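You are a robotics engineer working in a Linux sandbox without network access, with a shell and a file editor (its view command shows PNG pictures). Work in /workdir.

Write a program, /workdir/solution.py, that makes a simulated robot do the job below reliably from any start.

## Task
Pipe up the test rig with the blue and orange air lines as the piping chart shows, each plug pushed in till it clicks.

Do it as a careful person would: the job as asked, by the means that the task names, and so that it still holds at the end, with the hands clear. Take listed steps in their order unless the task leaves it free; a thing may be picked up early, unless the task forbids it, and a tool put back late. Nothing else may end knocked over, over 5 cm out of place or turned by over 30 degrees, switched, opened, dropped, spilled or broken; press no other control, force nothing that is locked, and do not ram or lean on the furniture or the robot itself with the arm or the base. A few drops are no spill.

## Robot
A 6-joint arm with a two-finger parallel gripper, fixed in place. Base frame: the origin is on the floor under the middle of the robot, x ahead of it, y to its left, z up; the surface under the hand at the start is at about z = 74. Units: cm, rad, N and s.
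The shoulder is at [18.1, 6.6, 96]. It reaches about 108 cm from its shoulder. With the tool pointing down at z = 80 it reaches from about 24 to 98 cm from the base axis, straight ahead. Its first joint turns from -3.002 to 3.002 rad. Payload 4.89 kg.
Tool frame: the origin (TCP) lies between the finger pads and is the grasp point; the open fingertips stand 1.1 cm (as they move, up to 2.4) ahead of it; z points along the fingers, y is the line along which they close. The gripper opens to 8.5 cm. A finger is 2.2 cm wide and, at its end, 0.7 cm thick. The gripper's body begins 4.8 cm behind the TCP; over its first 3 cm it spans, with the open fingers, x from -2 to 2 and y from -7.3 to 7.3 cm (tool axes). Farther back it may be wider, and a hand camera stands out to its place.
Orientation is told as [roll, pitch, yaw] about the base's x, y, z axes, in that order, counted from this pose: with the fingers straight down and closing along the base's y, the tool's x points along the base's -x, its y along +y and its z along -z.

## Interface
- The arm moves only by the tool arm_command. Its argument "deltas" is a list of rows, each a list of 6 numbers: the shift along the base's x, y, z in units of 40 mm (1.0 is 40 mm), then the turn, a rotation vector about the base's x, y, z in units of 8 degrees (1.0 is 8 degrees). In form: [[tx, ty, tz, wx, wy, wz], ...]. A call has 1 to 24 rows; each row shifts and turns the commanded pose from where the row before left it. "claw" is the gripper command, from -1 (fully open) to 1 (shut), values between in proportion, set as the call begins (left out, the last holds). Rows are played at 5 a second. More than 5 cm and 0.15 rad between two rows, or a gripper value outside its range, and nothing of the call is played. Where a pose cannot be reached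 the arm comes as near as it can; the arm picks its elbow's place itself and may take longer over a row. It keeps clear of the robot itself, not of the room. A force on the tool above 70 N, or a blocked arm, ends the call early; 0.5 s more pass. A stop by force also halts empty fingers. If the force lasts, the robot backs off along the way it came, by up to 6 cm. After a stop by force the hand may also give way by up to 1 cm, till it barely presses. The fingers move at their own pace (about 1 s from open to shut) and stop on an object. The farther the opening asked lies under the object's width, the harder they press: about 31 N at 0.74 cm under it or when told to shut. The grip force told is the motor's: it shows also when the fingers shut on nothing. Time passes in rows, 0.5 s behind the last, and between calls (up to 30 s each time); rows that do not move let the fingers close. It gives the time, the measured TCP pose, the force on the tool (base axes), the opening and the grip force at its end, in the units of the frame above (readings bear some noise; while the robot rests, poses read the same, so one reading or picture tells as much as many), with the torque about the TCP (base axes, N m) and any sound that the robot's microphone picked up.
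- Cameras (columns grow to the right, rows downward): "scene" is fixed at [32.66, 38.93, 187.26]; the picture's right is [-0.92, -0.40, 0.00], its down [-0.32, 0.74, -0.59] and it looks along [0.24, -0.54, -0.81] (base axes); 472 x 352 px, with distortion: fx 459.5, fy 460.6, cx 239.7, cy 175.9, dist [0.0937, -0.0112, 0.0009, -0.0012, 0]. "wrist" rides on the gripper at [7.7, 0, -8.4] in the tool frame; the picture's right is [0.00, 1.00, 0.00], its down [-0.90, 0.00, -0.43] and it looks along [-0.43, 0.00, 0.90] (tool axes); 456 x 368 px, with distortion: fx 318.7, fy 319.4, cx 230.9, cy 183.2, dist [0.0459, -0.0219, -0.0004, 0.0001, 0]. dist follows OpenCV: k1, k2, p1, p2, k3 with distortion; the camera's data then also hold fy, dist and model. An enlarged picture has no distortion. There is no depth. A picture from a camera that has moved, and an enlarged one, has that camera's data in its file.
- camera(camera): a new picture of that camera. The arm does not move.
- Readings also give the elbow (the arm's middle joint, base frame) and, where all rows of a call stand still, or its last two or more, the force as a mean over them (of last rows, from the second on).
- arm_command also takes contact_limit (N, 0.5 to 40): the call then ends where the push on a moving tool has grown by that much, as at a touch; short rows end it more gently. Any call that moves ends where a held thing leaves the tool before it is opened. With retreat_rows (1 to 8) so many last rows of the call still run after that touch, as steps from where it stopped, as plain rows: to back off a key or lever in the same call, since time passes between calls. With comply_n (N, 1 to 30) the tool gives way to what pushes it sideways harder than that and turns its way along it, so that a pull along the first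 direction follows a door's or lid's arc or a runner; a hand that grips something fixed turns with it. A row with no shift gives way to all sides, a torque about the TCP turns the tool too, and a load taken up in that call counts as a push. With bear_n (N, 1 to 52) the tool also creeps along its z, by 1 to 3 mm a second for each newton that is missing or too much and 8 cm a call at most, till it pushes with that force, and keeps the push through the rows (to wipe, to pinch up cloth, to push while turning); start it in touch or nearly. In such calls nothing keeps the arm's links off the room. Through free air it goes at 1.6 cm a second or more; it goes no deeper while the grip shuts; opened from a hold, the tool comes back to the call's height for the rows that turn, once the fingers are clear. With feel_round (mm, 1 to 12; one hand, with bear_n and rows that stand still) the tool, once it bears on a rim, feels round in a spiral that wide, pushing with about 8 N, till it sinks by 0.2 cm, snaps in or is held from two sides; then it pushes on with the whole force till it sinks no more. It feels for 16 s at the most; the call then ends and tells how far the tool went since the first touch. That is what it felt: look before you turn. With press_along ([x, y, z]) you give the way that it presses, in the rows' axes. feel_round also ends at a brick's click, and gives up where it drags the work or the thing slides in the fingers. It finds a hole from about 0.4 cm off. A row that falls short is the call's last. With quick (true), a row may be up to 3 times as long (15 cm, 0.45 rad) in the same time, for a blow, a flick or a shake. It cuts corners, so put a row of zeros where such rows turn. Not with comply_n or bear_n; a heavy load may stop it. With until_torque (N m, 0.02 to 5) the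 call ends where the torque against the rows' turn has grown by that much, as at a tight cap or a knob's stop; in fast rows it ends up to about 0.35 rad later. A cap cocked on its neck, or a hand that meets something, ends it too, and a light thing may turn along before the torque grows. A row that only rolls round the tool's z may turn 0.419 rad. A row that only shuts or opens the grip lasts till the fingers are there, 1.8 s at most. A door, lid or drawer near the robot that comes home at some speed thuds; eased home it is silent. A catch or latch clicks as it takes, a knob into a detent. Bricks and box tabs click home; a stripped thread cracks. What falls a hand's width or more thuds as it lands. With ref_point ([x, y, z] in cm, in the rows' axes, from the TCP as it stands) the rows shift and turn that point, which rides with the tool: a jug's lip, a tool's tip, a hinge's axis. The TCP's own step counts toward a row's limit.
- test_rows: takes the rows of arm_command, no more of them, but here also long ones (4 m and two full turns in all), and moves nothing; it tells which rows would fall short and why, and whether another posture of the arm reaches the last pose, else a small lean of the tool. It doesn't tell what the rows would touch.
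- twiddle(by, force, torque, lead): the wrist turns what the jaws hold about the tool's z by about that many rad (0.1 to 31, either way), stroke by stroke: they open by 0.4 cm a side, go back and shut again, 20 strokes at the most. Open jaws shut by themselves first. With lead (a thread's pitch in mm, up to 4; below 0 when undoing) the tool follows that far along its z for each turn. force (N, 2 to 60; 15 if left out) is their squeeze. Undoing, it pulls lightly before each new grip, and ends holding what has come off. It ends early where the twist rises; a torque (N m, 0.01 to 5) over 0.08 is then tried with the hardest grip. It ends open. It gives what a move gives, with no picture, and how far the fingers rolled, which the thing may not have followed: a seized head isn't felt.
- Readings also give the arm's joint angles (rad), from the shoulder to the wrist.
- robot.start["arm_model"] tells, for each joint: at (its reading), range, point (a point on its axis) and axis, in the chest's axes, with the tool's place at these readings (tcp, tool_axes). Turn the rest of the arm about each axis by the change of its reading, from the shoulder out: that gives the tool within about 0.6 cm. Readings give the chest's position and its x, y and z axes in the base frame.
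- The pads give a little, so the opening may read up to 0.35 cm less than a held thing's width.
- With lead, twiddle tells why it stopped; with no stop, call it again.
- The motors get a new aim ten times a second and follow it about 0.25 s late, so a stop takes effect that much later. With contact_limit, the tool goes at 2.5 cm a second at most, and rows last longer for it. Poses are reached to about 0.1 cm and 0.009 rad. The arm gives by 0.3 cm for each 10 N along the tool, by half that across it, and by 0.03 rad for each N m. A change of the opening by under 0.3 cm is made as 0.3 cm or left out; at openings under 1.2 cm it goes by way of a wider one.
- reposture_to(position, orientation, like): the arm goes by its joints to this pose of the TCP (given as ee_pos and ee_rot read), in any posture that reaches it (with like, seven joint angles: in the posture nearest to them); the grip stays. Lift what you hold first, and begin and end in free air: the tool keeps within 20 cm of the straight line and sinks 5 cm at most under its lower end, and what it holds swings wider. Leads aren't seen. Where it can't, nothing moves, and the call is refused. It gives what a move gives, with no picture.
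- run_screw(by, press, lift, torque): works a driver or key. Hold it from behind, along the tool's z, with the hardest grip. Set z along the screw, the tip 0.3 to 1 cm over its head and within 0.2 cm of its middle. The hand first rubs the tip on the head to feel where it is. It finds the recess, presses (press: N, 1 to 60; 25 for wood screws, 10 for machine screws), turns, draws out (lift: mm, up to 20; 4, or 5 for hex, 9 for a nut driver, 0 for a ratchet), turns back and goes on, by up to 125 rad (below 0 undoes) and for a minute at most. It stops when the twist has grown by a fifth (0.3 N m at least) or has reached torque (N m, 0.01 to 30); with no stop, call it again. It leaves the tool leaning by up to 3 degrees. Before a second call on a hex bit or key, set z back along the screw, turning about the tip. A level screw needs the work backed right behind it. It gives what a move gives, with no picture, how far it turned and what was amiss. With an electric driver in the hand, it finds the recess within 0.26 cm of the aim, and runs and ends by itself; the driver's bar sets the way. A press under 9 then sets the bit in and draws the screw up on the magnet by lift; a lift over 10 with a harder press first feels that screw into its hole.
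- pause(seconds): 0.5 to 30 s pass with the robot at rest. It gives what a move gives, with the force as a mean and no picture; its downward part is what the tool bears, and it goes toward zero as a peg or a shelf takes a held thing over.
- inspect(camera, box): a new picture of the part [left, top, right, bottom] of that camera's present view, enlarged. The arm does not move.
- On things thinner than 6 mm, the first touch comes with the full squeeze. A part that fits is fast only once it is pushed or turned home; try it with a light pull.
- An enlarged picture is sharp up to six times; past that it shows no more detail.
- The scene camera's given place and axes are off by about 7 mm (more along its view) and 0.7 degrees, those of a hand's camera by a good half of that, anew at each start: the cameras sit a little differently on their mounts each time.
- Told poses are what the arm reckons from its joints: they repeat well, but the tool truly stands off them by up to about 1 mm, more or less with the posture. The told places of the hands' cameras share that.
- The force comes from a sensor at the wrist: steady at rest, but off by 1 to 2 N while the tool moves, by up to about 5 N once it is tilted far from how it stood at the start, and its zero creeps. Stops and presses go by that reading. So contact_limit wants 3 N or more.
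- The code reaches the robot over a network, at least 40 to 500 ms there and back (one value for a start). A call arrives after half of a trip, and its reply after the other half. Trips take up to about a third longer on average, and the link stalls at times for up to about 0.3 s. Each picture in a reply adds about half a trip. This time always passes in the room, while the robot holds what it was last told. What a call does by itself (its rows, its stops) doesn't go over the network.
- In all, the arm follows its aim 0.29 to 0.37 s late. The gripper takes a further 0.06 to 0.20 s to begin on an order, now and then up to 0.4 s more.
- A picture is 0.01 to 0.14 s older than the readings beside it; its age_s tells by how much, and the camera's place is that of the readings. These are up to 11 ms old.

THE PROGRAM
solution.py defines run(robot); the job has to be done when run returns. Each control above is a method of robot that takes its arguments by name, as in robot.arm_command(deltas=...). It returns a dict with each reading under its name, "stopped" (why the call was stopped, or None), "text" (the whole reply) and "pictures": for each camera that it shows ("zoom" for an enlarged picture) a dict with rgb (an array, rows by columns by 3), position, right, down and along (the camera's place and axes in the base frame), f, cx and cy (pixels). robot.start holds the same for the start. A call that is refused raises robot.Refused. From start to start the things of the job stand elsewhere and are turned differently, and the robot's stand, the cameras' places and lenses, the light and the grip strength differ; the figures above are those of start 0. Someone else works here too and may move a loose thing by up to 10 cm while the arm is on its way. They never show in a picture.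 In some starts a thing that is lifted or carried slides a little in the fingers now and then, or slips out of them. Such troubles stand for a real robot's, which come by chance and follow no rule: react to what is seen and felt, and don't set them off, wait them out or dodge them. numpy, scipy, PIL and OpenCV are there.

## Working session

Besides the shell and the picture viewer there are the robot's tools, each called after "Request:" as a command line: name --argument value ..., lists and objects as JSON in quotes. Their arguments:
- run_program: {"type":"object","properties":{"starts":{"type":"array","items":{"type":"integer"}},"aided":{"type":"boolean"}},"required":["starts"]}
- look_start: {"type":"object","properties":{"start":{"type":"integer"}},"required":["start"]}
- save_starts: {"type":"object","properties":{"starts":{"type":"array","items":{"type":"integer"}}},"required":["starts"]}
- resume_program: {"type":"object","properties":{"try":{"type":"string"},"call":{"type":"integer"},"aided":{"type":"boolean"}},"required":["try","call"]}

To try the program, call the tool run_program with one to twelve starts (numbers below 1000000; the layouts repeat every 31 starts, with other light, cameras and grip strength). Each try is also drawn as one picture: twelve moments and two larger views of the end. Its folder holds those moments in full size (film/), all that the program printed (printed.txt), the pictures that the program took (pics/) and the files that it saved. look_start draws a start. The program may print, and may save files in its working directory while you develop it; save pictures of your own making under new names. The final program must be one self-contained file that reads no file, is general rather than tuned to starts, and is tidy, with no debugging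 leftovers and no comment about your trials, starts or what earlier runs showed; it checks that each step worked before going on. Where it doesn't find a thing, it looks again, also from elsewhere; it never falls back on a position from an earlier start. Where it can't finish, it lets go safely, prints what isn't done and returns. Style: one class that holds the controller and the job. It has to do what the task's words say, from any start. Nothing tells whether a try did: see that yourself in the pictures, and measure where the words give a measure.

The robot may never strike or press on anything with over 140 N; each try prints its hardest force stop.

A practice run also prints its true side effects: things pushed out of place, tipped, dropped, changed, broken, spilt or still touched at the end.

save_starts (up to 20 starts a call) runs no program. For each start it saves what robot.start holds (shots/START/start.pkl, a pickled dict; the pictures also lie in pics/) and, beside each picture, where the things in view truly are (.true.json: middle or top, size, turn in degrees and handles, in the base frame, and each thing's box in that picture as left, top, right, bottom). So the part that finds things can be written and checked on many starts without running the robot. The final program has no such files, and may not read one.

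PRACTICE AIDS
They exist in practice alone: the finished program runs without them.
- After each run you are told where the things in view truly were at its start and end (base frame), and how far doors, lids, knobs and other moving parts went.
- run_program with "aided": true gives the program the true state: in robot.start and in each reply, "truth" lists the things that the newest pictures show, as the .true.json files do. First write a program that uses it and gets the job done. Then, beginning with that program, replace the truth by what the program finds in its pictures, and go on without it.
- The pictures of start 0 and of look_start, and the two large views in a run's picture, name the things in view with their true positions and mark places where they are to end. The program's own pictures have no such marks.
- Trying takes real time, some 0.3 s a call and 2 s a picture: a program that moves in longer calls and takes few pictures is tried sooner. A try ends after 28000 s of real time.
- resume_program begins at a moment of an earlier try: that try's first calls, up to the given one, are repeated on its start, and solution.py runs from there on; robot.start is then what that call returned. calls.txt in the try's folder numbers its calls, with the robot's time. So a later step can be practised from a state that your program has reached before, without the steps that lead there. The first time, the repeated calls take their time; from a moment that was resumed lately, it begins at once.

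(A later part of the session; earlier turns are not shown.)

View /workdir/v/a.png

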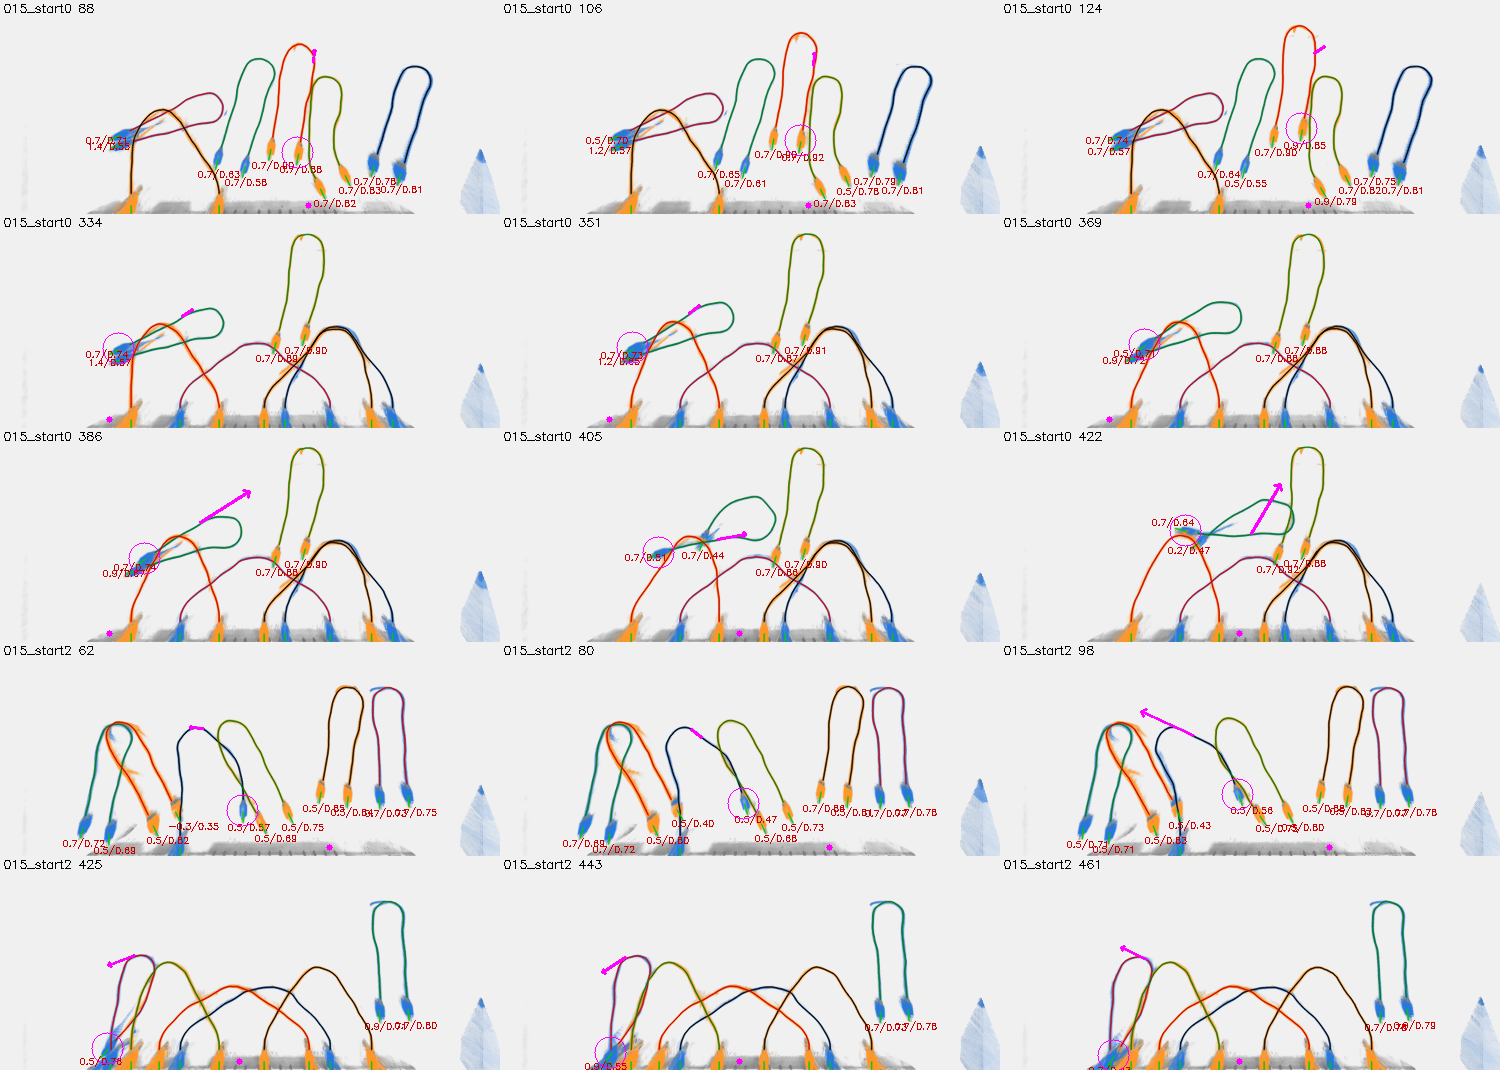

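```bash
cd /workdir && cat src/e_plug.py src/f_hand.py
```

```text
    # ------------------------------------------------------------------ measuring a plug

    def outline(self, view, plug, shape):
        """The corners and outward edge normals of a convex part of the plug in the picture."""
        pixels = self.project(view, shape @ plug.axes.T + plug.position)
        corners = pixels[cv2.convexHull(pixels.astype(np.float32), returnPoints=False)[:, 0]]
        edges = np.roll(corners, -1, 0) - corners
        return corners, edges[:, ::-1] * [1, -1] / (np.linalg.norm(edges, axis=1, keepdims=True) + 1e-9)

    @staticmethod
    def beyond(outline, pixels):
        """How far pixels lie outside an outline; negative inside it."""
        return ((pixels[:, None] - outline[0]) * outline[1]).sum(2).max(1)

    def colour_edges(self, view, plug, maps, scale, reach, half_width):
        """The pixels where the colour ends near the body's, the boot's and the line's outlines."""
        body, boot, stub = (self.outline(view, plug, shape) for shape in PLUG_SHAPES)
        strip = self.outline(view, plug, np.c_[self.grid([-4.0, 3.0], [-half_width, half_width]).reshape(-1, 2), np.zeros(4)])
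        tint, colour = maps
        steps = np.arange(-reach - 0.1, reach + 0.1, 0.01) * scale
        found, expected = [], 0
        for (corners, normals), other, side, fall in ((body, boot, 1, 1), (boot, body, -1, -1), (stub, boot, -1, 1)):
            loop = np.vstack([corners, corners[:1]])
            way = np.r_[0, np.cumsum(np.linalg.norm(np.diff(loop, axis=0), axis=1))]
            stations = np.arange(0, way[-1], 0.05 * scale)
            pixels = np.c_[np.interp(stations, way, loop[:, 0]), np.interp(stations, way, loop[:, 1])]
            visible = (side * self.beyond(other, pixels) > 0.08 * scale) & (self.beyond(strip, pixels) < 0)
            pixels, normals = pixels[visible], normals[np.searchsorted(way, stations[visible], "right") - 1]
            profiles = pixels[:, None] + normals[:, None] * steps[:, None]
            level = np.clip(self.sample(tint, profiles, 0.0), 0.0, 0.7)
            drop = fall * (level[:, :-14] - level[:, 14:])
            drop = ndimage.uniform_filter1d(drop, 9, axis=1) * (1 - 0.3 * (steps[7:-7] / steps[0]) ** 2)
            slope = -fall * ndimage.gaussian_filter1d(self.sample(colour, profiles, 0.0), 1.5, axis=1, order=1)
            slope *= np.abs(np.arange(len(steps)) - 7 - drop.argmax(1)[:, None]) <= 7
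            weight = np.maximum(slope - 0.5 * slope.max(1, keepdims=True), 1e-9)
            edge = (weight * steps).sum(1) / weight.sum(1)
            found.append((pixels + normals * edge[:, None])[drop.max(1, initial=0) > 0.25])
            expected += len(pixels)
        return found, expected

    def fit_plug(self, view, guess, doubt, half_width=1.5):
        """Fits the plug's shape to a picture; doubt is the guess's spread in the plug's own axes."""
        balanced = view.rgb * self.white_balance(view.rgb)
        maps = [cv2.GaussianBlur(image * guess.colour, (0, 0), 0.8)
                for image in (self.tint(view.rgb), balanced[..., 0] - balanced[..., 2])]
        scale = self.pixels_per_cm(view, guess.position)

        def changed(values):
            return Plug(guess.colour, guess.position + guess.axes @ values[:3],
                        guess.axes @ cv2.Rodrigues(values[3:])[0])

        def misses(values):
            return np.concatenate([self.beyond(self.outline(view, changed(values), shape), pixels)
                                   for shape, pixels in zip(PLUG_SHAPES, edges)]) / scale

        values = np.zeros(6)
        for reach in (0.4, 0.25, 0.12, 0.06):
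            edges, expected = self.colour_edges(view, changed(values), maps, scale, reach, half_width)
            if sum(map(len, edges)) < 30:
                return guess._replace(score=0.0)
            values = least_squares(lambda v: np.r_[misses(v) / (0.3 * reach), 3 * v / doubt], values,
                                   loss="soft_l1", x_scale=0.1, max_nfev=12).x
        return changed(values)._replace(score=(np.abs(misses(values)) < 0.04).sum() / expected)

    # ------------------------------------------------------------------ room for the hand

    def grip_pose(self, place, heading, lean, height):
        """The tool's pose with its fingertips round a place, their lowest corner at a height."""
        level = self.turn(heading)
        axes = level @ self.turn(pitch=-lean) @ TOOL_DOWN
        tips = np.r_[place[:2], height] + level @ [lean, 0.0, FINGER_HALF_WIDTH * abs(np.sin(lean))]
        return tips - FINGERTIP * axes[:, 2], axes

    def body_grip(self, plug, lean):
        """The tool's pose that grips a plug's body, with the fingers leaning against its axis."""
        place = plug.position + GRIP_STATION * plug.axes[:, 0]
        lean += np.arcsin(plug.axes[2, 0])
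        return self.grip_pose(place, self.heading(plug), lean, max(place[2] - 0.34 - 0.45 * abs(lean), 0.12))

    def collides(self, position, axes, margin, skip=None):
        """Whether the hand, at this pose, comes within margin of the rig or of a plug in it."""
        x, y, z = (position + HAND_POINTS @ axes.T).T
        hits = (np.abs(y) < RIG_HALF_LENGTH) & (((x > -margin) & (z < BLOCK_HEIGHT + margin))
                                                | ((x > VALVE_X - margin) & (z < RIG_HEIGHT + margin)))
        for port in set(self.occupied) - {skip}:
            hits |= ((x > PORT_X - BODY_FRONT - PLUG_HALF - margin) & (z < PORT_Z + BODY_CORNER + margin)
                     & (np.abs(y - PORT_Y[port]) < BODY_CORNER + margin))
        return hits.any()

    def can_grip(self, position, axes):
        return (axes[2, 2] < -0.75 and self.spare_reach(position + HOVER * UP, axes) > SPARE_REACH
                and not self.collides(position, axes, 0.6))

    def port_tilts(self, port):
        """The leans of the fingers and rolls about the stem that reach a port, the least first."""
        seat = np.array([PORT_X, PORT_Y[port], PORT_Z + 3.0])
        tilts = product(np.arange(0, 0.41, 0.04), np.arange(-9, 10) * 0.04)
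        for lean, roll in sorted(tilts, key=lambda tilt: 3 * tilt[0] ** 2 + tilt[1] ** 2):
            axes = self.turn(roll=roll) @ self.turn(pitch=-lean) @ TOOL_DOWN
            if self.spare_reach(seat - FINGERTIP * axes[:, 2], axes) > SPARE_REACH:
                yield lean, roll

    def tilt_for(self, plug, port):
        """The least tilt with which a plug can be gripped and brought into a port, or None."""
        return next((tilt for tilt in self.port_tilts(port) if self.can_grip(*self.body_grip(plug, tilt[0]))), None)

    @staticmethod
    def discs(line, start=0):
        """Discs (x, y, radius) that cover a line from a step of its course on; wider where it stands high."""
        course = line.course[start:]
        rows = [np.c_[course[:, :2], LINE_RADIUS + 0.15 * course[:, 2]]]
        for plug in [line.mate] if start else line[:2]:
            rows.append(np.c_[plug.position[:2] + PLUG_DISCS[:, :1] * plug.axes[:2, 0], PLUG_DISCS[:, 1]])
        return np.vstack(rows)

    def others(self, line):
        return [other for other in self.lines if line.plug is not other.plug and line.plug is not other.mate]

    def obstacles(self, line, start):
        return np.vstack([self.discs(line, start)] + [self.discs(other) for other in self.others(line)])

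    @staticmethod
    def gap(discs, places, headings, half_length, half_width):
        """How far the nearest disc stays off a rectangle round each place; below 0 where it reaches in."""
        dx, dy = (discs[:, axis] - places[..., axis, None] for axis in (0, 1))
        cos, sin = np.cos(headings)[..., None], np.sin(headings)[..., None]
        along, across = np.abs(dx * cos + dy * sin) - half_length, np.abs(dy * cos - dx * sin) - half_width
        outside = np.hypot(np.maximum(along, 0), np.maximum(across, 0)) + np.minimum(np.maximum(along, across), 0)
        return (outside - discs[:, 2]).min(-1, initial=10.0)

    def room(self, discs, places, headings):
        """How much room there is to spare round plugs at these poses and the fingers that take them."""
        grips = places[..., :2] + GRIP_STATION * np.stack([np.cos(headings), np.sin(headings)], -1)
        return np.minimum(self.gap(discs, grips, headings, FINGER_HALF_WIDTH, PLUG_OPENING / 2 + FINGER_THICKNESS),
                          self.gap(discs, places, headings, PLUG_HALF, 0.3))

    def free_place(self, line, near):
        """A place near a point, within easy reach, where a line's plug and the fingers have room."""
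        places = self.grid(np.arange(-22.0, -8.0), near[1] + np.arange(-10.0, 10.1)).reshape(-1, 2)
        places = np.c_[places, np.full(len(places), BODY_FLAT)]
        spare = np.array([self.spare_reach(place + HOVER * UP, TOOL_DOWN) for place in places])
        room = self.room(self.obstacles(line, 60), places, np.zeros(len(places)))
        costs = np.maximum(2.0 - room, 0) + 0.1 * np.linalg.norm(places - near, axis=1) + np.maximum(3.0 - spare, 0)
        return places[costs.argmin()]

    def line_grip(self, spot):
        """The tool's pose that grips a line at a spot of its course, or None."""
        headings = sorted(self.wrap(spot[3] + np.array([0.0, np.pi])), key=abs)
        poses = (self.grip_pose(spot, heading, lean, max(spot[2] - 1.3, 0.12))
                 for lean, heading in product((0.0, 0.2, 0.4), headings))
        return next((pose for pose in poses if self.can_grip(*pose)), None)

    def pulls(self, line, index):
        """The straight pulls that can start at a step of a line's course, as (cost, shift).

        The plug trails along the course. The fingers must keep off the lines that are plugged
        in: those would cling to the pads and be torn out.
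        """
        spot, lengths = line.course[index], np.arange(1, 25) * TRACE_STEP
        fast = [self.discs(other) for other in self.others(line) if {other.plug.port, other.mate.port} != {None}]
        fast, lying = np.vstack([np.zeros((0, 3))] + fast), self.obstacles(line, max(index + 8, 64))
        fingers = (spot[3], FINGER_HALF_WIDTH, LINE_OPENING / 2 + FINGER_THICKNESS)
        grip_cost = (6.0 * max(0.4 - self.gap(self.obstacles(line, index + 8), spot, *fingers), 0.0)
                     + 3.0 * (1 - self.read(self.plan[line.plug.colour], line.course[index - 2:index + 3]).mean())
                     + abs(line.course[index + 2, 3] - line.course[index - 2, 3]) + 0.025 * index
                     + 1.5 * sum(np.linalg.norm(spot[:2] - other) < 1.5 for other in self.tried))
        ahead = line.course[0, :2] + np.outer(np.arange(9, 0, -1) * TRACE_STEP, line.plug.axes[:2, 0])
        tether = (len(line.course) - index) * TRACE_STEP - 3.0 if line.mate.port is not None else np.inf
        for swerve in (0.0, -0.4, 0.4, -0.9, 0.9):
            path = spot[:2] + np.outer(lengths, self.turn(spot[3] + swerve)[:2, 0])
            track = np.vstack([ahead, line.course[:index + 1, :2], path])
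            tips, boots = track[1:25], track[10:34]
            places, headings = (tips + boots) / 2, np.arctan2(*(tips - boots).T[::-1])
            wanted = 1.2 + 0.015 * index + 0.04 * lengths
            costs = (grip_cost + 0.04 * lengths + 0.7 * swerve ** 2
                     + 8.0 * np.maximum(0.7 - np.minimum.accumulate(self.gap(fast, path, *fingers)), 0)
                     + 0.7 * np.maximum(0.2 - np.minimum.accumulate(self.gap(lying, path, *fingers)), 0)
                     + 1.5 * np.maximum(wanted - self.room(lying, places, headings), 0)
                     + 2.0 * np.maximum(np.linalg.norm(path - line.course[-1, :2], axis=1) - tether, 0)
                     + np.maximum(TABLE_FRONT - path[:, 0], 0) + np.maximum(TABLE_FRONT + 8.0 - places[:, 0], 0)
                     + np.maximum(np.abs(path[:, 1]) - 44.0, 0) + np.maximum(places[:, 0] + 6.0, 0))
            for step in range(4, len(lengths), 2):
                plug = Plug(line.plug.colour, np.r_[places[step], BODY_FLAT], self.turn(headings[step]))
                yield costs[step], np.r_[path[step] - spot[:2], 0.5], plug

    def plan_pull(self, line, port):
        """The grip on a line and the shift that best bring its plug into the open, or None."""
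        grips = {index: pose for index in range(4, 52, 2) if (pose := self.line_grip(line.course[index]))}
        choices = [(*pull, grips[index]) for index in grips for pull in self.pulls(line, index)]
        best = (np.inf, None)
        for cost, shift, plug, (position, axes) in sorted(choices, key=lambda choice: choice[0]):
            if cost < best[0] and self.can_grip(position + shift, axes):
                cost += 0.0 if self.can_grip(*self.body_grip(plug, next(self.port_tilts(port))[0])) else 3.0
                best = min(best, (cost, (position, axes, shift)), key=lambda choice: choice[0])
        return best[1]

    # ------------------------------------------------------------------ picking up and laying down

    def around(self, plug, back, front, side):
        return plug.position + self.grid([-back, front], [-side, side]) @ plug.axes[:, :2].T

    def examine(self, plug):
        """Looks at a loose plug from close by; gives its exact pose, or None where it is gone."""
        for lean in np.arange(0.0, 0.71, 0.1):
            position, axes = self.grip_pose(plug.position - 0.8 * plug.axes[:, 0], self.heading(plug), lean,
                                            HOVER + plug.position[2])
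            if self.spare_reach(position, axes) > SPARE_REACH:
                break
        self.move(position, axes, rest=2, opening=FULL_OPENING)
        view = self.paint(self.look_at(self.around(plug, 5.5, 4.0, 4.0)))
        aloft = plug.position[2] > BODY_FLAT + 0.4
        seen = self.match_plug([[view]], plug.colour, plug.position if aloft else np.r_[plug.position[:2], BODY_FLAT], 0.9)
        if seen.score < 0.25 or seen.axes[:, 0] @ plug.axes[:, 0] < 0.8:
            return None
        fits = [self.fit_plug(view, seen, DOUBT_ON_TABLE)]
        if aloft or fits[0].score < 0.8:
            fits += [self.fit_plug(view, seen._replace(axes=seen.axes @ self.turn(pitch=pitch)), DOUBT_ALOFT)
                     for pitch in (0.0, 0.3, -0.3, 0.6, -0.6)]
        best = max(fits, key=lambda fit: fit.score)
        return best if best.score > 0.6 else seen

    def in_tool(self, plug):
        return plug._replace(position=(plug.position - self.position) @ self.axes, axes=self.axes.T @ plug.axes)

    def in_room(self, held):
        return held._replace(position=self.position + self.axes @ held.position, axes=self.axes @ held.axes)

    def holding(self):
        return 1.15 < self.state["gripper_width"] < 1.8

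    def let_go(self, opening=PLUG_OPENING):
        """Opens the fingers and rises till no line can hang on them; gives way where one pulls."""
        self.set_opening(opening)
        slack = self.force
        self.shift(-2.0 * self.axes[:, 2], rest=0, **GUARDED)
        for _ in range(8):
            if self.move(np.r_[self.position[:2], max(self.position[2], CLEAR_HEIGHT)], rest=0, **GUARDED):
                break
            pull = (self.force - slack) * [1.0, 1.0, 0.0]
            self.shift(3.0 * pull / (np.linalg.norm(pull) + 0.1) - min(self.position[2] / 10, 1.5) * UP, **GUARDED)

    def grip_at(self, position, axes, opening):
        """Comes down on a pose and shuts the fingers; draws back where something is in the way."""
        self.move(position + HOVER * UP, axes, rest=2, opening=opening)
        if not self.move(position, axes, rest=2, **GUARDED) and self.position[2] > position[2] + 0.25:
            self.let_go(opening)
            return False
        self.set_opening(0.0)
        return True

    def pick_up(self, plug, lean):
        """Grips a loose plug by its body; gives its pose in the tool's frame, or None."""
        if not self.grip_at(*self.body_grip(plug, lean), PLUG_OPENING):
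            return None
        if self.holding():
            return self.in_tool(plug)
        self.let_go()
        return None

    def carry_height(self):
        """The height at which a held plug and the fingers pass over all lines."""
        return max(PORT_Z + 3.0, max(line.course[:, 2].max() for line in self.lines) + 2.0)

    def put_down(self, line, held):
        """Lays the held plug down where there is room, and lets go."""
        yaw, pitch, _ = self.angles(self.axes)
        axes = self.turn(np.clip(yaw, -1.2, 1.2), min(pitch, 0.0)) @ TOOL_DOWN
        place = self.free_place(line, self.in_room(held).position) - axes @ held.position
        high = self.carry_height() + FINGERTIP
        if self.move(np.r_[self.position[:2], high], rest=0, **GUARDED):
            self.move(np.r_[place[:2], high], axes, rest=0, **GUARDED)
        if self.position[0] > -6.0:
            self.move(np.r_[-6.0, self.position[1:]], rest=0, **GUARDED)
        self.move(np.r_[self.position[:2], max(place[2] + 0.2, FINGERTIP + 0.5)], **GUARDED)
        self.let_go()

    def pull_clear(self, line, port):
        """Takes a line where it lies free and pulls its plug out into the open."""
        plan = self.plan_pull(line, port)
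        if plan is None:
            return
        position, axes, shift = plan
        self.tried.append(position[:2])
        if not self.grip_at(position, axes, LINE_OPENING):
            return
        if self.state["gripper_width"] < 3 * LINE_RADIUS and not self.shift(shift, **GUARDED):
            self.move(position + 0.5 * UP, **GUARDED)
        self.let_go(LINE_OPENING)

    # ------------------------------------------------------------------ plugging in

    def tip(self, held):
        plug = self.in_room(held)
        return plug.position + PLUG_HALF * plug.axes[:, 0]

    def tip_pose(self, held, tip, roll):
        """The tool's pose that has the held plug's tip at a place, and its stem along the ports."""
        along = held.axes[:, 0] * [1.0, 0.0, 1.0] / np.linalg.norm(held.axes[::2, 0])
        axes = self.turn(roll=roll) @ np.array([along, [0.0, 1.0, 0.0], np.cross(along, [0.0, 1.0, 0.0])])
        return tip - axes @ (held.position + PLUG_HALF * held.axes[:, 0]), axes

    def measure_held(self, view, held):
        """The held plug's pose in the tool's frame; where it has slid, wider guesses are tried."""
        plug = self.in_room(held)
        best = plug._replace(score=0.0)
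        for pitch, slide in product((0.0, 0.3, -0.3), (0.0, 0.5, -0.5, 1.0, -1.0)):
            guess = plug._replace(position=plug.position + plug.axes @ [0.7 * slide, 0.0, 0.7 * slide],
                                  axes=plug.axes @ self.turn(pitch=pitch))
            best = max(best, self.fit_plug(view, guess, DOUBT_IN_HAND, half_width=0.66), key=lambda fit: fit.score)
            if best.score > 0.9:
                break
        return self.in_tool(best)

    def measure_port(self, view, port):
        """The middle of a port's mouth, as this picture shows it."""
        cell, pad = 0.02, 17
        radius = np.linalg.norm(self.grid(*[np.arange(-23, 24) * cell] * 2), axis=2)
        pattern = np.clip((radius - BORE_RADIUS) / 0.04, -1, 1) * (np.abs(radius - BORE_RADIUS) < 0.14)
        window = self.grid(*[np.arange(-23 - pad, 24 + pad) * cell] * 2)
        points = self.points(PORT_X, PORT_Y[port] + window[..., 0], PORT_Z + window[..., 1])
        patch = self.sample(view.rgb.mean(2), self.project(view, points), 128.0)
        score = cv2.matchTemplate(patch, pattern.astype(np.float32), cv2.TM_CCOEFF_NORMED)
        peak = np.array(np.unravel_index(score.argmax(), score.shape))
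        offset = (peak - pad) * cell if score.max() > 0.4 and np.abs(peak - pad).max() < pad else np.zeros(2)
        return np.array([PORT_X, PORT_Y[port] + offset[0], PORT_Z + offset[1]])

    def push_in(self, held, mouth, roll):
        """Tries the stem at one spot and, where it enters, pushes on; tells whether it clicked."""
        before = mouth - 0.35 * INWARD
        for _ in range(3):
            self.move(*self.tip_pose(held, before, roll), step=0.5, rest=2)
            if np.linalg.norm((self.tip(held) - before)[1:]) < 0.06:
                break
        free, self.sounds = self.force, []
        self.shift(INWARD * (mouth[0] + 0.45 - self.tip(held)[0]), step=0.17, rest=3)
        entered = (free - self.force)[0] < 7.0 or self.tip(held)[0] - mouth[0] > 0.22
        clicked = False
        for limit in PUSH_FORCES * int(entered):
            push = (free - self.force)[0]
            if not self.holding() or push > (7.0 if clicked else PUSH_FORCES[-1] - 2.0):
                break
            self.shift(INWARD * max(((14.0 if clicked else limit) - push) / ARM_STIFFNESS, 0.1), step=0.15, rest=3)
            clicked = any("snap" in sound for sound in self.sounds)
        self.shift(-INWARD * max((free - self.force)[0], 0.0) / ARM_STIFFNESS, step=0.2)
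        return clicked

    def plug_in(self, line, held, port, roll):
        """Carries the held plug to its port and pushes it in till it clicks; else lays it down again."""
        standoff = np.array([PORT_X - 1.4, PORT_Y[port], PORT_Z])
        above = np.array([PORT_X - 2.0, PORT_Y[port], self.carry_height()])
        self.clicked.discard(port)
        arrived = (self.shift(UP * (above[2] - self.tip(held)[2]), rest=0, **GUARDED)
                   and self.move(*self.tip_pose(held, above, roll), rest=0, **GUARDED))
        for dy, dz in SEARCH * arrived:
            if not (self.holding() and self.move(*self.tip_pose(held, standoff, roll), rest=3, **GUARDED)):
                break
            view = self.look_at(self.around(self.in_room(held), 3.8, 5.2, 1.5))
            seen = self.measure_held(view, held)
            mouth = self.measure_port(view, port) + [0.0, dy, dz]
            if seen.score < 0.6:
                break
            held = seen
            seat = self.tip_pose(held, mouth + STEM_LENGTH * INWARD, roll)
            if self.collides(*seat, 0.05, skip=port) or self.spare_reach(*seat) < 0.3:
                break
            if self.push_in(held, mouth, roll):
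                self.clicked.add(port)
                self.let_go()
                return True
            self.shift(INWARD * (standoff[0] - self.tip(held)[0]), step=0.4)
        if self.holding():
            self.put_down(line, held)
        else:
            self.let_go()
        return False

    def unplug(self, line):
        """Draws a line's plug out of its port and lays it on the table."""
        lean, roll = next(self.port_tilts(line.plug.port))
        axes = self.turn(roll=roll) @ self.turn(pitch=-lean) @ TOOL_DOWN
        position = line.plug.position + (lean - 1.0) * INWARD - (FINGERTIP - 0.4) * axes[:, 2]
        if self.grip_at(position, axes, PLUG_OPENING):
            held = self.in_tool(line.plug)
            self.shift(-2.5 * INWARD, step=0.25)
            self.clicked.discard(line.plug.port)
            self.put_down(line, held)
```

```bash
cd /workdir && cat src/g_job.py src/z_dev.py src/z_main.py rec.py summ.py
```

```text
    # ------------------------------------------------------------------ the job

    def finished_wires(self):
        seated = [(a.colour, *sorted((a.port, b.port))) for a, b, _ in self.lines if {a.port, b.port} <= self.clicked]
        return [wire for wire in self.wiring if wire in seated]

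    def from_left(self, line):
        """The line, starting at the plug that has to go into the left port if it is not to curl."""
        turning = line.course[-1, 3] - line.course[0, 3] - self.heading(line.mate) + self.heading(line.plug)
        return line if turning > 0 else self.reversed_line(line)

    @staticmethod
    def loop_of(wire):
        """Discs along the loop that a line will make between a wire's two ports."""
        left, right = PORT_Y[list(wire[1:])]
        angles = np.linspace(0, np.pi, 60)
        depth = 22.0 - 0.39 * (left - right)
        y = (left + right) / 2 + (left - right) / 2 * np.cos(angles) * (0.75 + 0.25 * np.abs(np.cos(angles)))
        return np.c_[-3.5 - depth * np.sin(angles), y, np.full(len(y), 0.6)]

    def plan_order(self):
        """The loose lines with their wires, in the order that leaves the fewest plugs covered."""
        def covered(line, discs):
            rooms = [self.room(discs, plug.position, self.heading(plug)) for plug in line[:2]]
            return np.sum(1 / (1 + np.exp(1.5 * (np.array(rooms) - 0.5))))

        lines = [self.from_left(line) for line in self.lines if line.plug.port is None and line.mate.port is None]
        wires = [wire for wire in self.wiring if not set(wire[1:]) & set(self.occupied)]
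        under_line = [[covered(line, self.discs(other)) for other in lines] for line in lines]
        under_loop = [[covered(line, self.loop_of(wire)) for wire in wires] for line in lines]

        @cache
        def best(lines_left, wires_left):
            plans = []
            for i, k in product(lines_left, wires_left):
                if lines[i].plug.colour == wires[k][0]:
                    ways = [plug.position[1] - PORT_Y[port] for plug, port in zip(lines[i], wires[k][1:])]
                    cost, rest = best(lines_left - {i}, wires_left - {k})
                    cost += np.sum(np.square(ways)) / 500 + sum(
                        0.7 * under_line[i][other] + under_loop[other][k] for other in lines_left - {i})
                    plans.append((cost, [(lines[i], wires[k])] + rest))
            return min(plans, key=lambda plan: plan[0], default=(0.0, []))

        return best(frozenset(range(len(lines))), frozenset(range(len(wires))))[1]

    def open_steps(self):
        """The moves that are open, as (cost, line, port for its first plug); a port of None unplugs."""
        partner = {port: a + b - port for _, a, b in self.wiring for port in (a, b)}
        steps = []
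        for line in self.lines + [self.reversed_line(line) for line in self.lines]:
            plug, mate, _ = line
            if plug.port is not None and plug.port not in self.clicked:
                steps.append((-30.0, line, None))
            elif mate.port is not None and plug.port is None and partner[mate.port] not in self.occupied:
                steps.append((-10.0, line, partner[mate.port]))
            elif plug.port is not None and mate.port != partner[plug.port] and partner[plug.port] in self.occupied:
                steps.append((20.0, line, None))
            elif plug.port is not None and mate.port not in (None, partner[plug.port]):
                steps.append((20.0, line, None))
        for rank, (line, wire) in enumerate(self.plan_order()):
            for end, port in zip((line, self.reversed_line(line)), wire[1:]):
                steps.append((2.0 * rank + 0.02 * abs(end.plug.position[1] - PORT_Y[port]), end, port))
        return steps

    def connect(self, line, port):
        """One attempt to bring a line's first plug into its port, or to make room for that."""
        plug, attempts = line.plug, self.attempts[port]
        pulls = len(list(takewhile(lambda attempt: attempt == "pull", reversed(attempts))))
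        room = self.room(self.obstacles(line, 12), plug.position, self.heading(plug))
        if (plug.score == 0 or room < 0.1 - 0.45 * pulls or attempts[-2:] == ["pick"] * 2
                or self.tilt_for(plug, port) is None):
            attempts.append("pull")
            self.pull_clear(line, port)
            return
        attempts.append("pick")
        seen = self.examine(plug)
        tilt = seen and self.tilt_for(seen, port)
        held = tilt and self.pick_up(seen, tilt[0])
        if held and self.plug_in(line, held, port, tilt[1]):
            attempts.clear()
            self.memory = [tuple(self.seated_plug(end.colour, port) if end is plug else end for end in ends)
                           for ends in self.memory]

    def run(self):
        if not self.find_rig():
            print("Not done: the test rig was not found; nothing is piped up.")
            return
        if not self.read_chart():
            print("Not done: the piping chart could not be read; nothing is piped up.")
            return
        self.survey()
        for _ in range(MAX_ROUNDS):
            steps = self.open_steps()
            if not steps:
                break
            _, line, port = min(steps, key=lambda step: step[0] + 15.0 * (len(self.attempts[step[2]]) // 5))
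            if port is None:
                self.unplug(line)
            else:
                self.connect(line, port)
            self.survey()
        for colour, a, b in self.wiring:
            if (colour, a, b) not in self.finished_wires():
                print(f"Not done: the {COLOUR_NAME[colour]} line between ports {a + 1} and {b + 1}, counted from the left.")


import pickle, time, traceback
np.set_printoptions(precision=2, suppress=True, linewidth=200)
LOG = open("log.txt", "w")
REC = []
STACK = []


def brief(x):
    if isinstance(x, Plug):
        e = Rotation.from_matrix(x.axes if np.linalg.norm(x.position[:2]) > 1.5 else TOOL_DOWN @ x.axes).as_euler("xyz")
        return "<%s %s rpy(%.3f %.3f %.3f) s%.2f%s>" % ("B" if x.colour < 0 else "O", x.position, *e, x.score, "" if x.port is None else " p%d" % x.port)
    if isinstance(x, Line):
        return "L" + brief(x.plug)
    if isinstance(x, SimpleNamespace) or isinstance(x, np.ndarray) and x.size > 3:
        return "."
    if isinstance(x, (tuple, list)):
        return "(" + ", ".join(map(brief, x)) + ")"
    if isinstance(x, (float, np.floating)):
        return "%.2f" % x
    return str(x).replace("\n", "")[:60]


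def plain(x):
    if isinstance(x, Plug):
        return ("Plug", *x)
    if isinstance(x, Line):
        return ("Line", plain(x.plug), plain(x.mate), x.course)
    if isinstance(x, (tuple, list)):
        return [plain(y) for y in x]
    return None if isinstance(x, SimpleNamespace) else x


class Spy:
    def __init__(s, robot):
        s.r, s.start, s.Refused, s.n, s.pic, s.job = robot, robot.start, robot.Refused, 0, 0, None

    def __getattr__(s, name):
        def call(**k):
            r = getattr(s.r, name)(**k)
            s.n += 1
            if name in ("camera", "inspect"):
                pic = dict(list(r["pictures"].values())[0])
                pic["rgb"] = cv2.imencode(".png", np.asarray(pic["rgb"], np.uint8))[1]
                REC.append(dict(kind="picture", n=s.n, state={a: b for a, b in s.job.state.items() if a not in ("text", "truth", "pictures")},
                                picture=pic, stack=list(STACK), rig=s.job.rig, mount=s.job.mount))
            elif name == "arm_command":
                print("      .%d t%.1f" % (s.n, r["time"]), np.sum(k["deltas"], 0)[:3] * 4, s.job.from_base(r["ee_pos"]), r["ee_rot"], r.get("mean force", r["force"]),
                      r["gripper_width"], (r["stopped"] or "")[:75], r.get("heard") or "", file=LOG)
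            return r
        return call


def watch(name):
    f = getattr(PipingJob, name)

    def g(self, *a, **k):
        STACK.append(name)
        n0, memory = self.robot.n, plain(self.memory)
        try:
            r = f(self, *a, **k)
        finally:
            STACK.pop()
        print("  " * len(STACK) + "%s[%d-%d]" % (name, n0, self.robot.n), brief(a), "->", brief(r), file=LOG)
        if name == "survey":
            print("   lines", [[("p%d" % p.port if p.port is not None else "%s%.0f,%.0f,%.1f" % ("BO"[p.colour > 0], *p.position)) for p in l[:2]] for l in self.lines], file=LOG)
        if name == "find_rig":
            print("   rig", self.rig, self.mount[:3], self.mount[3:] * 1000, file=LOG)
        REC.append(dict(kind=name, n0=n0, n=self.robot.n, args=plain(a), result=plain(r), lines=plain(self.lines), memory=memory, clicked=set(self.clicked)))
        LOG.flush()
        return r
    setattr(PipingJob, name, g)


for _name in "find_rig measure_rig read_wiring survey connect examine pick_up measure_held grip_at measure_port push_in plug_in put_down plan_pull pull_clear unplug".split():
    if hasattr(PipingJob, _name):
        watch(_name)


def run(robot):
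    spy = Spy(robot)
    spy.job = job = PipingJob(spy)
    t = time.time()
    try:
        job.run()
    except Exception:
        traceback.print_exc()
    print("seated", len(job.occupied), "calls", spy.n, "sim", job.state["time"], "real %.0f" % (time.time() - t))
    pickle.dump(REC, open("rec.pkl", "wb"))
    LOG.close()


def run(robot):
    PipingJob(robot).run()
import pickle,numpy as np,cv2,sys,glob
from types import SimpleNamespace
from solution import *
from draw import drawplan
from mont import mont
np.set_printoptions(precision=2,suppress=True,linewidth=170)
def un(x):
    if isinstance(x,tuple) and len(x) and isinstance(x[0],str):
        return Plug(*x[1:]) if x[0]=='Plug' else Line(un(x[1]),un(x[2]),x[3])
    return [un(y) for y in x] if isinstance(x,list) else x
class Rec:
    def __init__(s,run):
        s.dir=f'runs/{run}'.replace(':','_start');n=int(s.dir.split('start')[1])
        s.R=pickle.load(open(s.dir+'/rec.pkl','rb'));s.pics={r['n']:r for r in s.R if r['kind']=='picture'}
        for r in s.R:
            for k in('args','result','lines','memory'):
                if k in r: r[k]=un(r[k])
        s.j=PipingJob(SimpleNamespace(start=pickle.load(open(f'shots/{n%31}/start.pkl','rb'))))
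        s.j.wiring=[(-1, 0, 4), (-1, 2, 8), (-1, 6, 11), (1, 1, 5), (1, 3, 9), (1, 7, 10)]
    def rgb(s,n): return cv2.imdecode(s.pics[n]['picture']['rgb'],1)
    def view(s,n):
        r=s.pics[n];s.j.state=r['state'];s.j.rig=r['rig'];s.j.mount=r['mount'];return s.j.as_view({**r['picture'],'rgb':s.rgb(n)})
    def img(s,n):
        im=np.ascontiguousarray(s.rgb(n)[...,::-1]);cv2.putText(im,str(n),(3,14),0,0.5,(0,0,255),1);return im
    def of(s,kind): return [r for r in s.R if r['kind']==kind]
    def sights(s,e,last=True):
        ns=[n for n in s.pics if e['n0']<n<=e['n']];ns=ns[-6:] if last else ns[:6]
        return [[s.j.paint(s.view(n)) for n in ns[k:k+2]] for k in(0,2,4)]
    def survey(s,n,redo=False,last=True):
        e=[e for e in s.of('survey') if e['n']<=n][-1];S=s.sights(e,last);j=s.j;j.clicked=e['clicked'];j.memory=[tuple(m) for m in e['memory']]
        if redo: j.sort_out(S)
        else: j.plan=j.carve(S).max(1);j.lines=e['lines'];j.occupied=[p.port for l in j.lines for p in l[:2] if p.port is not None]
        return e
    def plan(s,n,scale=0.75,redo=False):
        e=s.survey(n,redo);im=drawplan(s.j,scale);cv2.putText(im,s.dir[5:]+' '+str(e['n']),(3,12),0,0.4,(0,0,0),1)
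        q=lambda p:tuple(np.round((np.asarray(p)[:2]-[-42,-50])/CELL*scale)[::-1].astype(int).tolist())
        for p in s.of('plan_pull'):
            if p['n']==e['n'] and p['result']: cv2.arrowedLine(im,q(p['result'][0]),q(p['result'][0]+p['result'][2]),(255,0,255),2)
        for p in s.of('connect'):
            if p['n0']==e['n']: cv2.circle(im,q(p['args'][0].plug.position),int(22*scale),(255,0,255),1);cv2.circle(im,q([-1,PORT_Y[p['args'][1]]]),3,(255,0,255),-1)
        return im
if __name__=='__main__':
    r=Rec(sys.argv[1])
    if sys.argv[2]=='plans':
        ns=[int(n) for n in sys.argv[3:]] or [e['n'] for e in r.of('survey')]
        mont([r.plan(n,0.75 if len(ns)>6 else 1.1) for n in ns],'v/a.png',3 if len(ns)>6 else 2)
    else: mont([r.img(int(n)) for n in sys.argv[4:]],'v/a.png',int(sys.argv[2]),float(sys.argv[3]))
import sys,re,glob
for d in sum((sorted(glob.glob(f'runs/{a}*')) for a in sys.argv[1:]),[]):
    print('==',d[5:],open(d+'/printed.txt').read().strip()[-400:]);out=[]
    for l in open(d+'/log.txt'):
        t=l.strip();m=re.match(r'(\w+)\[(\d+)-(\d+)\] (.*) -> (.*)',t)
        if t.startswith('.'):
            if 'stopped' in t or 'left' in t: out.append('STOP'+t.split()[0]+('(HARD)' if 'passed its limit' in t else '(other)' if 'force on the tool' not in t else ''))
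            for s in('pop','thud','crack'):
                if s in t: out.append(s.upper()+t.split()[0])
        elif m:
            k,a,b,args,res=m.groups()
            if k=='examine':
                if res=='None': out.append('gone')
                else:
                    s=re.search(r'\[.* (\S+)\s*\] rpy\((\S+) (\S+) (\S+)\) s(\S+)>',res)
                    if float(s[1])>0.95 or float(s[5])<0.8: out.append(f'seen(z{s[1]} p{s[3]} s{s[5]})')
            if k=='measure_held':
                s=re.search(r'rpy\((\S+) (\S+) (\S+)\) s(\S+)>',res)
                if float(s[4])<0.9 or abs(float(s[2]))>0.2: out.append(f'held@{b}(p{s[2]} s{s[4]})')
            if k=='push_in' and res=='False': out.append('miss@'+b)
            if k=='pick_up' and res=='None': out.append('nopick')
            if k=='plan_pull': out.append('pull' if res!='None' else 'noplan')
            if k=='unplug': out.append(f'unplug@{a}')
            if k=='plug_in' and res!='True': out.append('FAIL')
            if k=='connect': out.append(f'p{args.split(",")[-1].strip(" )")}@{a} |')
            if k=='survey' and int(b)-int(a)>13: out.append('resurvey')
            if k in('find_rig','measure_rig') and res!='True' or k=='read_wiring' and res=='None': out.append(k+':'+res)
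    print(' '.join(out))
```

```bash
cd /workdir && ls runs | tr '\n' ' '; ls runs/015_start1 | head; ls shots/0 shots/0/pics; python3 -c "
import json,glob
for f in sorted(glob.glob('shots/0/pics/*.true.json')):
    d=json.load(open(f)); print(f); print(json.dumps(d)[:1800])
"; cat draw.py mont.py t11.py
```

```text
002_start1 004_start0 005_start0 006_start0 007_start0 008_start0 009_start0 010_start0 011_start0 011_start1 011_start10 011_start11 011_start2 011_start3 011_start4 011_start5 011_start6 011_start7 011_start8 011_start9 012_start0 013_start0 013_start6 013_start9 014_start0 014_start21 014_start3 014_start6 015_start0 015_start1 015_start2 015_start3 015_start4 015_start5 015_start7 015_start9 calls.txt
film
film.png
log.txt
pics
printed.txt
rec.pkl
solution.py
shots/0:
pics
start.pkl

shots/0/pics:
000_scene.json
000_scene.png
000_scene.true.json
000_wrist.json
000_wrist.png
000_wrist.true.json
shots/0/pics/000_scene.true.json
{"time_s": 0.0, "things": [{"name": "blue air line", "centre": [52.9, -33.0, 74.3], "corners": [[63.7, -33.4, 74.7], [45.7, -28.3, 74.2], [44.5, -32.8, 74.2], [62.1, -38.7, 74.7]], "top_z": 74.7, "box": [240, 170, 301, 216]}, {"name": "blue line plug", "centre": [65.8, -34.0, 74.7], "size": [1.6, 1.4, 4.6], "yaw": -107.0, "tilt": 90, "foot_top_z": [74.0, 75.4], "box": [229, 173, 242, 181]}, {"name": "blue line plug", "centre": [64.1, -39.3, 74.7], "size": [1.6, 1.4, 4.6], "yaw": -107.0, "tilt": 90, "foot_top_z": [74.0, 75.4], "box": [241, 162, 254, 170]}, {"name": "orange air line", "centre": [50.2, -24.0, 74.3], "corners": [[61.0, -22.9, 74.7], [43.0, -20.4, 74.2], [41.7, -24.5, 74.2], [60.1, -28.4, 74.7]], "top_z": 74.7, "box": [235, 197, 302, 243]}, {"name": "orange line plug", "centre": [63.1, -23.2, 74.7], "size": [1.6, 1.4,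 4.6], "yaw": -99.0, "tilt": 90, "foot_top_z": [74.0, 75.4], "box": [221, 204, 236, 212]}, {"name": "orange line plug", "centre": [62.2, -28.7, 74.7], "size": [1.6, 1.4, 4.6], "yaw": -99.0, "tilt": 90, "foot_top_z": [74.0, 75.4], "box": [232, 190, 246, 199]}, {"name": "blue air line", "centre": [54.4, -1.8, 74.3], "corners": [[65.2, -2.2, 74.7], [47.2, 3.0, 74.2], [45.9, -1.5, 74.2], [63.5, -7.6, 74.7]], "top_z": 74.7, "box": [189, 253, 255, 314]}, {"name": "blue line plug", "centre": [67.2, -2.9, 74.7], "size": [1.6, 1.4, 4.6], "yaw": -107.0, "tilt": 90, "foot_top_z": [74.0, 75.4], "box": [176, 256, 190, 269]}, {"name": "blue line plug", "centre": [65.5, -8.2, 74.7], "size": [1.6, 1.4, 4.6], "yaw": -107.0, "tilt": 90, "foot_top_z": [74.0, 75.4], "box": [190, 243, 204, 254]}, {"name": "orange air line", "centre": [56.7, -18.2, 74.3], "corners": [[68.1, -19.8, 74.7], [65.5, -14.9, 74.7], [48.4, -15.6, 74.2], [48.2, -19.4, 74.2]], "top_z": 74.7, "
shots/0/pics/000_wrist.true.json
{"time_s": 0.0, "things": [{"name": "blue air line", "centre": [52.9, -33.0, 74.3], "corners": [[63.7, -33.4, 74.7], [45.7, -28.3, 74.2], [44.5, -32.8, 74.2], [62.1, -38.7, 74.7]], "top_z": 74.7, "box": [189, 138, 263, 258]}, {"name": "blue line plug", "centre": [65.8, -34.0, 74.7], "size": [1.6, 1.4, 4.6], "yaw": -107.0, "tilt": 90, "foot_top_z": [74.0, 75.4], "box": [214, 255, 227, 279]}, {"name": "blue line plug", "centre": [64.1, -39.3, 74.7], "size": [1.6, 1.4, 4.6], "yaw": -107.0, "tilt": 90, "foot_top_z": [74.0, 75.4], "box": [181, 247, 194, 271]}, {"name": "orange air line", "centre": [50.2, -24.0, 74.3], "corners": [[61.0, -22.9, 74.7], [43.0, -20.4, 74.2], [41.7, -24.5, 74.2], [60.1, -28.4, 74.7]], "top_z": 74.7, "box": [254, 116, 322, 243]}, {"name": "orange line plug", "centre": [63.1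, -23.2, 74.7], "size": [1.6, 1.4, 4.6], "yaw": -99.0, "tilt": 90, "foot_top_z": [74.0, 75.4], "box": [281, 241, 294, 267]}, {"name": "orange line plug", "centre": [62.2, -28.7, 74.7], "size": [1.6, 1.4, 4.6], "yaw": -99.0, "tilt": 90, "foot_top_z": [74.0, 75.4], "box": [247, 236, 259, 262]}, {"name": "blue air line", "centre": [54.4, -1.8, 74.3], "corners": [[65.2, -2.2, 74.7], [47.2, 3.0, 74.2], [45.9, -1.5, 74.2], [63.5, -7.6, 74.7]], "top_z": 74.7, "box": [387, 148, 464, 266]}, {"name": "blue line plug", "centre": [67.2, -2.9, 74.7], "size": [1.6, 1.4, 4.6], "yaw": -107.0, "tilt": 90, "foot_top_z": [74.0, 75.4], "box": [407, 263, 420, 280]}, {"name": "blue line plug", "centre": [65.5, -8.2, 74.7], "size": [1.6, 1.4, 4.6], "yaw": -107.0, "tilt": 90, "foot_top_z": [74.0, 75.4]}, {"name": "orange air line", "centre": [56.7, -18.2, 74.3], "corners": [[68.1, -19.8, 74.7], [65.5, -14.9, 74.7], [48.4, -15.6, 74.2], [48.2, -19.4, 74.2]], "top_z": 74.7, "box": [299, 161, 354, 280]}, 
import numpy as np,cv2
from solution import *
def drawplan(j,scale=1.0,x0=-42,y=50):
    P=j.plan;im=np.full(P.shape[1:]+(3,),240.,np.float32)
    for l,c in((P[0]*.5,(0,0,0)),(P[-1],(220,120,40)),(P[1],(40,150,255))): im+=l[...,None]*(np.array(c)-im)
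    im=cv2.resize(im.astype(np.uint8),None,fx=scale,fy=scale)
    q=lambda p:np.round((((np.asarray(p)[...,:2]-PLAN_CORNER)/CELL+.5)*scale-.5)[...,::-1]*8).astype(np.int32)
    for k,l in enumerate(j.lines):
        cv2.polylines(im,[q(l.course)],False,[(0,0,0),(0,0,200),(0,120,0)][k%3],1,cv2.LINE_AA,3)
        for p in l[:2]:
            cv2.line(im,tuple(q(p.position).tolist()),tuple(q(p.position+2.3*p.axes[:,0]).tolist()),(0,200,0),1,cv2.LINE_AA,3)
            if p.port is None: cv2.putText(im,'%.1f/%.2f'%(p.position[2],p.score),tuple((q(p.position+4*p.axes[:,0])//8-[15,0]).tolist()),0,0.3,(0,0,200),1)
    a,b=q([x0,-y])//8,q([0,y])//8
    return np.ascontiguousarray(im[a[1]:,a[0]:b[0]])
import sys,cv2,numpy as np
def mont(fs,out,cols=3,scale=1.0,label=True):
    ims=[]
    for f in fs:
        im=cv2.imread(f) if isinstance(f,str) else f
        if scale!=1: im=cv2.resize(im,None,fx=scale,fy=scale,interpolation=cv2.INTER_CUBIC if scale>1 else cv2.INTER_AREA)
        if label and isinstance(f,str): cv2.putText(im,f.split('/')[-1][:-4],(3,14),0,0.45,(0,0,255),1)
        ims.append(im)
    H=max(i.shape[0] for i in ims);W=max(i.shape[1] for i in ims)
    rows=-(-len(ims)//cols);m=np.zeros((H*rows,W*cols,3),np.uint8)
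    for k,i in enumerate(ims): m[k//cols*H:k//cols*H+i.shape[0],k%cols*W:k%cols*W+i.shape[1]]=i
    cv2.imwrite(out,m)
if __name__=='__main__':
    mont(sys.argv[4:],sys.argv[1],int(sys.argv[2]),float(sys.argv[3]))
from rec import *
# t11.py RUN N x y z : crops of all survey views round a point, and the match there
r=Rec(sys.argv[1]);ims=[]
p=np.array(list(map(float,sys.argv[3:6])))
for n in map(int,sys.argv[2].split(',')):
  e=[e for e in r.of('survey') if e['n']<=n][-1];S=r.sights(e,False);j=r.j
  for s in S:
    for v in s:
        u=j.project(v,p)
        if 20<u[0]<436 and 0<u[1]<368:
            ims.append(cv2.resize(cv2.getRectSubPix(v.rgb[...,::-1].astype(np.uint8),(80,80),tuple(u)),None,fx=3,fy=3,interpolation=cv2.INTER_CUBIC));
            ims.append(cv2.resize(cv2.getRectSubPix((v.layers[...,[2,0,1]]*255).astype(np.uint8),(80,80),tuple(u)),None,fx=3,fy=3,interpolation=cv2.INTER_NEAREST));break
  sp=j.carve(S)
  for c in(-1,1):
    b=ndimage.uniform_filter(sp[c],(3,7,7));i=((p[:2]-PLAN_CORNER)/CELL).astype(int);print(c,b[:,i[0]-10:i[0]+10,i[1]-10:i[1]+10].max((1,2)))
    m=j.match_plug(S,c,p,1.5);print(m.position,j.heading(m),m.score)
mont(ims,'v/a.png',6)
```

```bash
cd /workdir && python3 summ.py 015
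```

```text
== 015_start0 seated 12 calls 580 sim 1284.3 real 1670
p10@31 | p7@60 | pull p3@88 | pull p3@106 | pull p3@124 | p0@142 | p4@171 | p1@200 | p5@230 | pull p8@258 | p8@275 | p2@304 | pull p11@334 | pull p11@351 | STOP.373 nopick p11@369 | pull p11@386 | pull p6@405 | pull p6@422 | p6@441 | p11@470 | p3@501 | pull p9@531 | p9@549 |
== 015_start1 Not done: the blue line between ports 1 and 5, counted from the left.
Not done: the blue line between ports 3 and 9, counted from the left.
Not done: the blue line between ports 7 and 12, counted from the left.
seated 9 calls 901 sim 1722.5 real 2335
p10@31 | p7@60 | p3@93 | p9@124 | p1@155 | held@195(p-0.540 s1.00) STOP.199 FAIL p5@185 | pull p5@212 | p5@230 | pull p8@258 | resurvey p11@285 | resurvey pull p6@323 | resurvey pull p6@351 | resurvey p6@378 | resurvey p0@417 | resurvey pull p4@456 | resurvey pull p4@483 | resurvey pull p4@510 | resurvey pull p4@536 | resurvey pull p4@563 | resurvey pull p4@590 | resurvey pull p4@617 | resurvey pull p4@644 | resurvey pull p4@671 | resurvey pull STOP.700 p8@698 | resurvey p4@724 | resurvey POP.767 unplug@762 resurvey pull p11@792 | resurvey pull p11@818 | resurvey pull p11@846 | resurvey pull p8@873 | resurvey
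== 015_start2 seated 12 calls 586 sim 1178.3 real 1576
read_wiring:None p8@34 | pull p2@62 | pull p2@80 | pull STOP.100 p2@98 | p2@116 | p10@146 | pull p7@175 | p7@193 | pull p3@222 | p1@240 | pull p5@268 | p5@286 | p3@315 | pull p9@345 | p9@364 | p11@396 | pull p6@425 | pull p6@443 | pull p6@461 | pull p6@479 | p6@497 | p0@528 | p4@556 |
== 015_start3 seated 12 calls 462 sim 955.2 real 1300
p3@31 | p9@60 | p0@91 | p4@119 | p1@149 | held@188(p0.225 s1.00) p5@177 | pull p8@207 | p10@225 | pull p7@254 | pull p7@272 | p7@290 | p8@318 | p2@349 | p11@381 | pull p6@414 | p6@432 |
== 015_start4 seated 12 calls 580 sim 1176.0 real 1644
read_wiring:None held@44(p-0.516 s1.00) STOP.47 FAIL p8@34 | p8@60 | p2@91 | pull p7@120 | p3@139 | p9@167 | p7@198 | p10@228 | p1@258 | pull p5@286 | p5@304 | held@343(p0.356 s1.00) p11@333 | pull STOP.366 p6@362 | pull p6@380 | resurvey pull p6@407 | resurvey pull p6@434 | p6@452 | pull p4@481 | p4@499 | pull p0@530 | p0@548 |
== 015_start5 seated 12 calls 458 sim 930.3 real 1278
p7@31 | p10@60 | pull p8@89 | p3@107 | p9@135 | p1@164 | p5@194 | p0@224 | pull p4@254 | THUD.264 p4@272 | pull p8@302 | p8@320 | p2@350 | p11@381 | pull p6@410 | p6@427 |
== 015_start7 seated 12 calls 456 sim 1100.7 real 1327
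p3@31 | p9@60 | p8@89 | p2@117 | p1@149 | p5@177 | p0@207 | pull p4@235 | pull p4@252 | p4@270 | p10@299 | pull p7@328 | STOP.353(other) FAIL p7@347 | p7@365 | p11@395 | p6@425 |
== 015_start9 seated 12 calls 494 sim 1126.2 real 1372
read_wiring:None p3@34 | p9@63 | p0@95 | pull p4@125 | pull p4@143 | p4@161 | p1@190 | p5@218 | p8@247 | pull p2@276 | p2@294 | p11@323 | p6@353 | STOP.387 nopick p7@383 | pull p7@400 | p7@417 | pull p10@447 | p10@465 |
```

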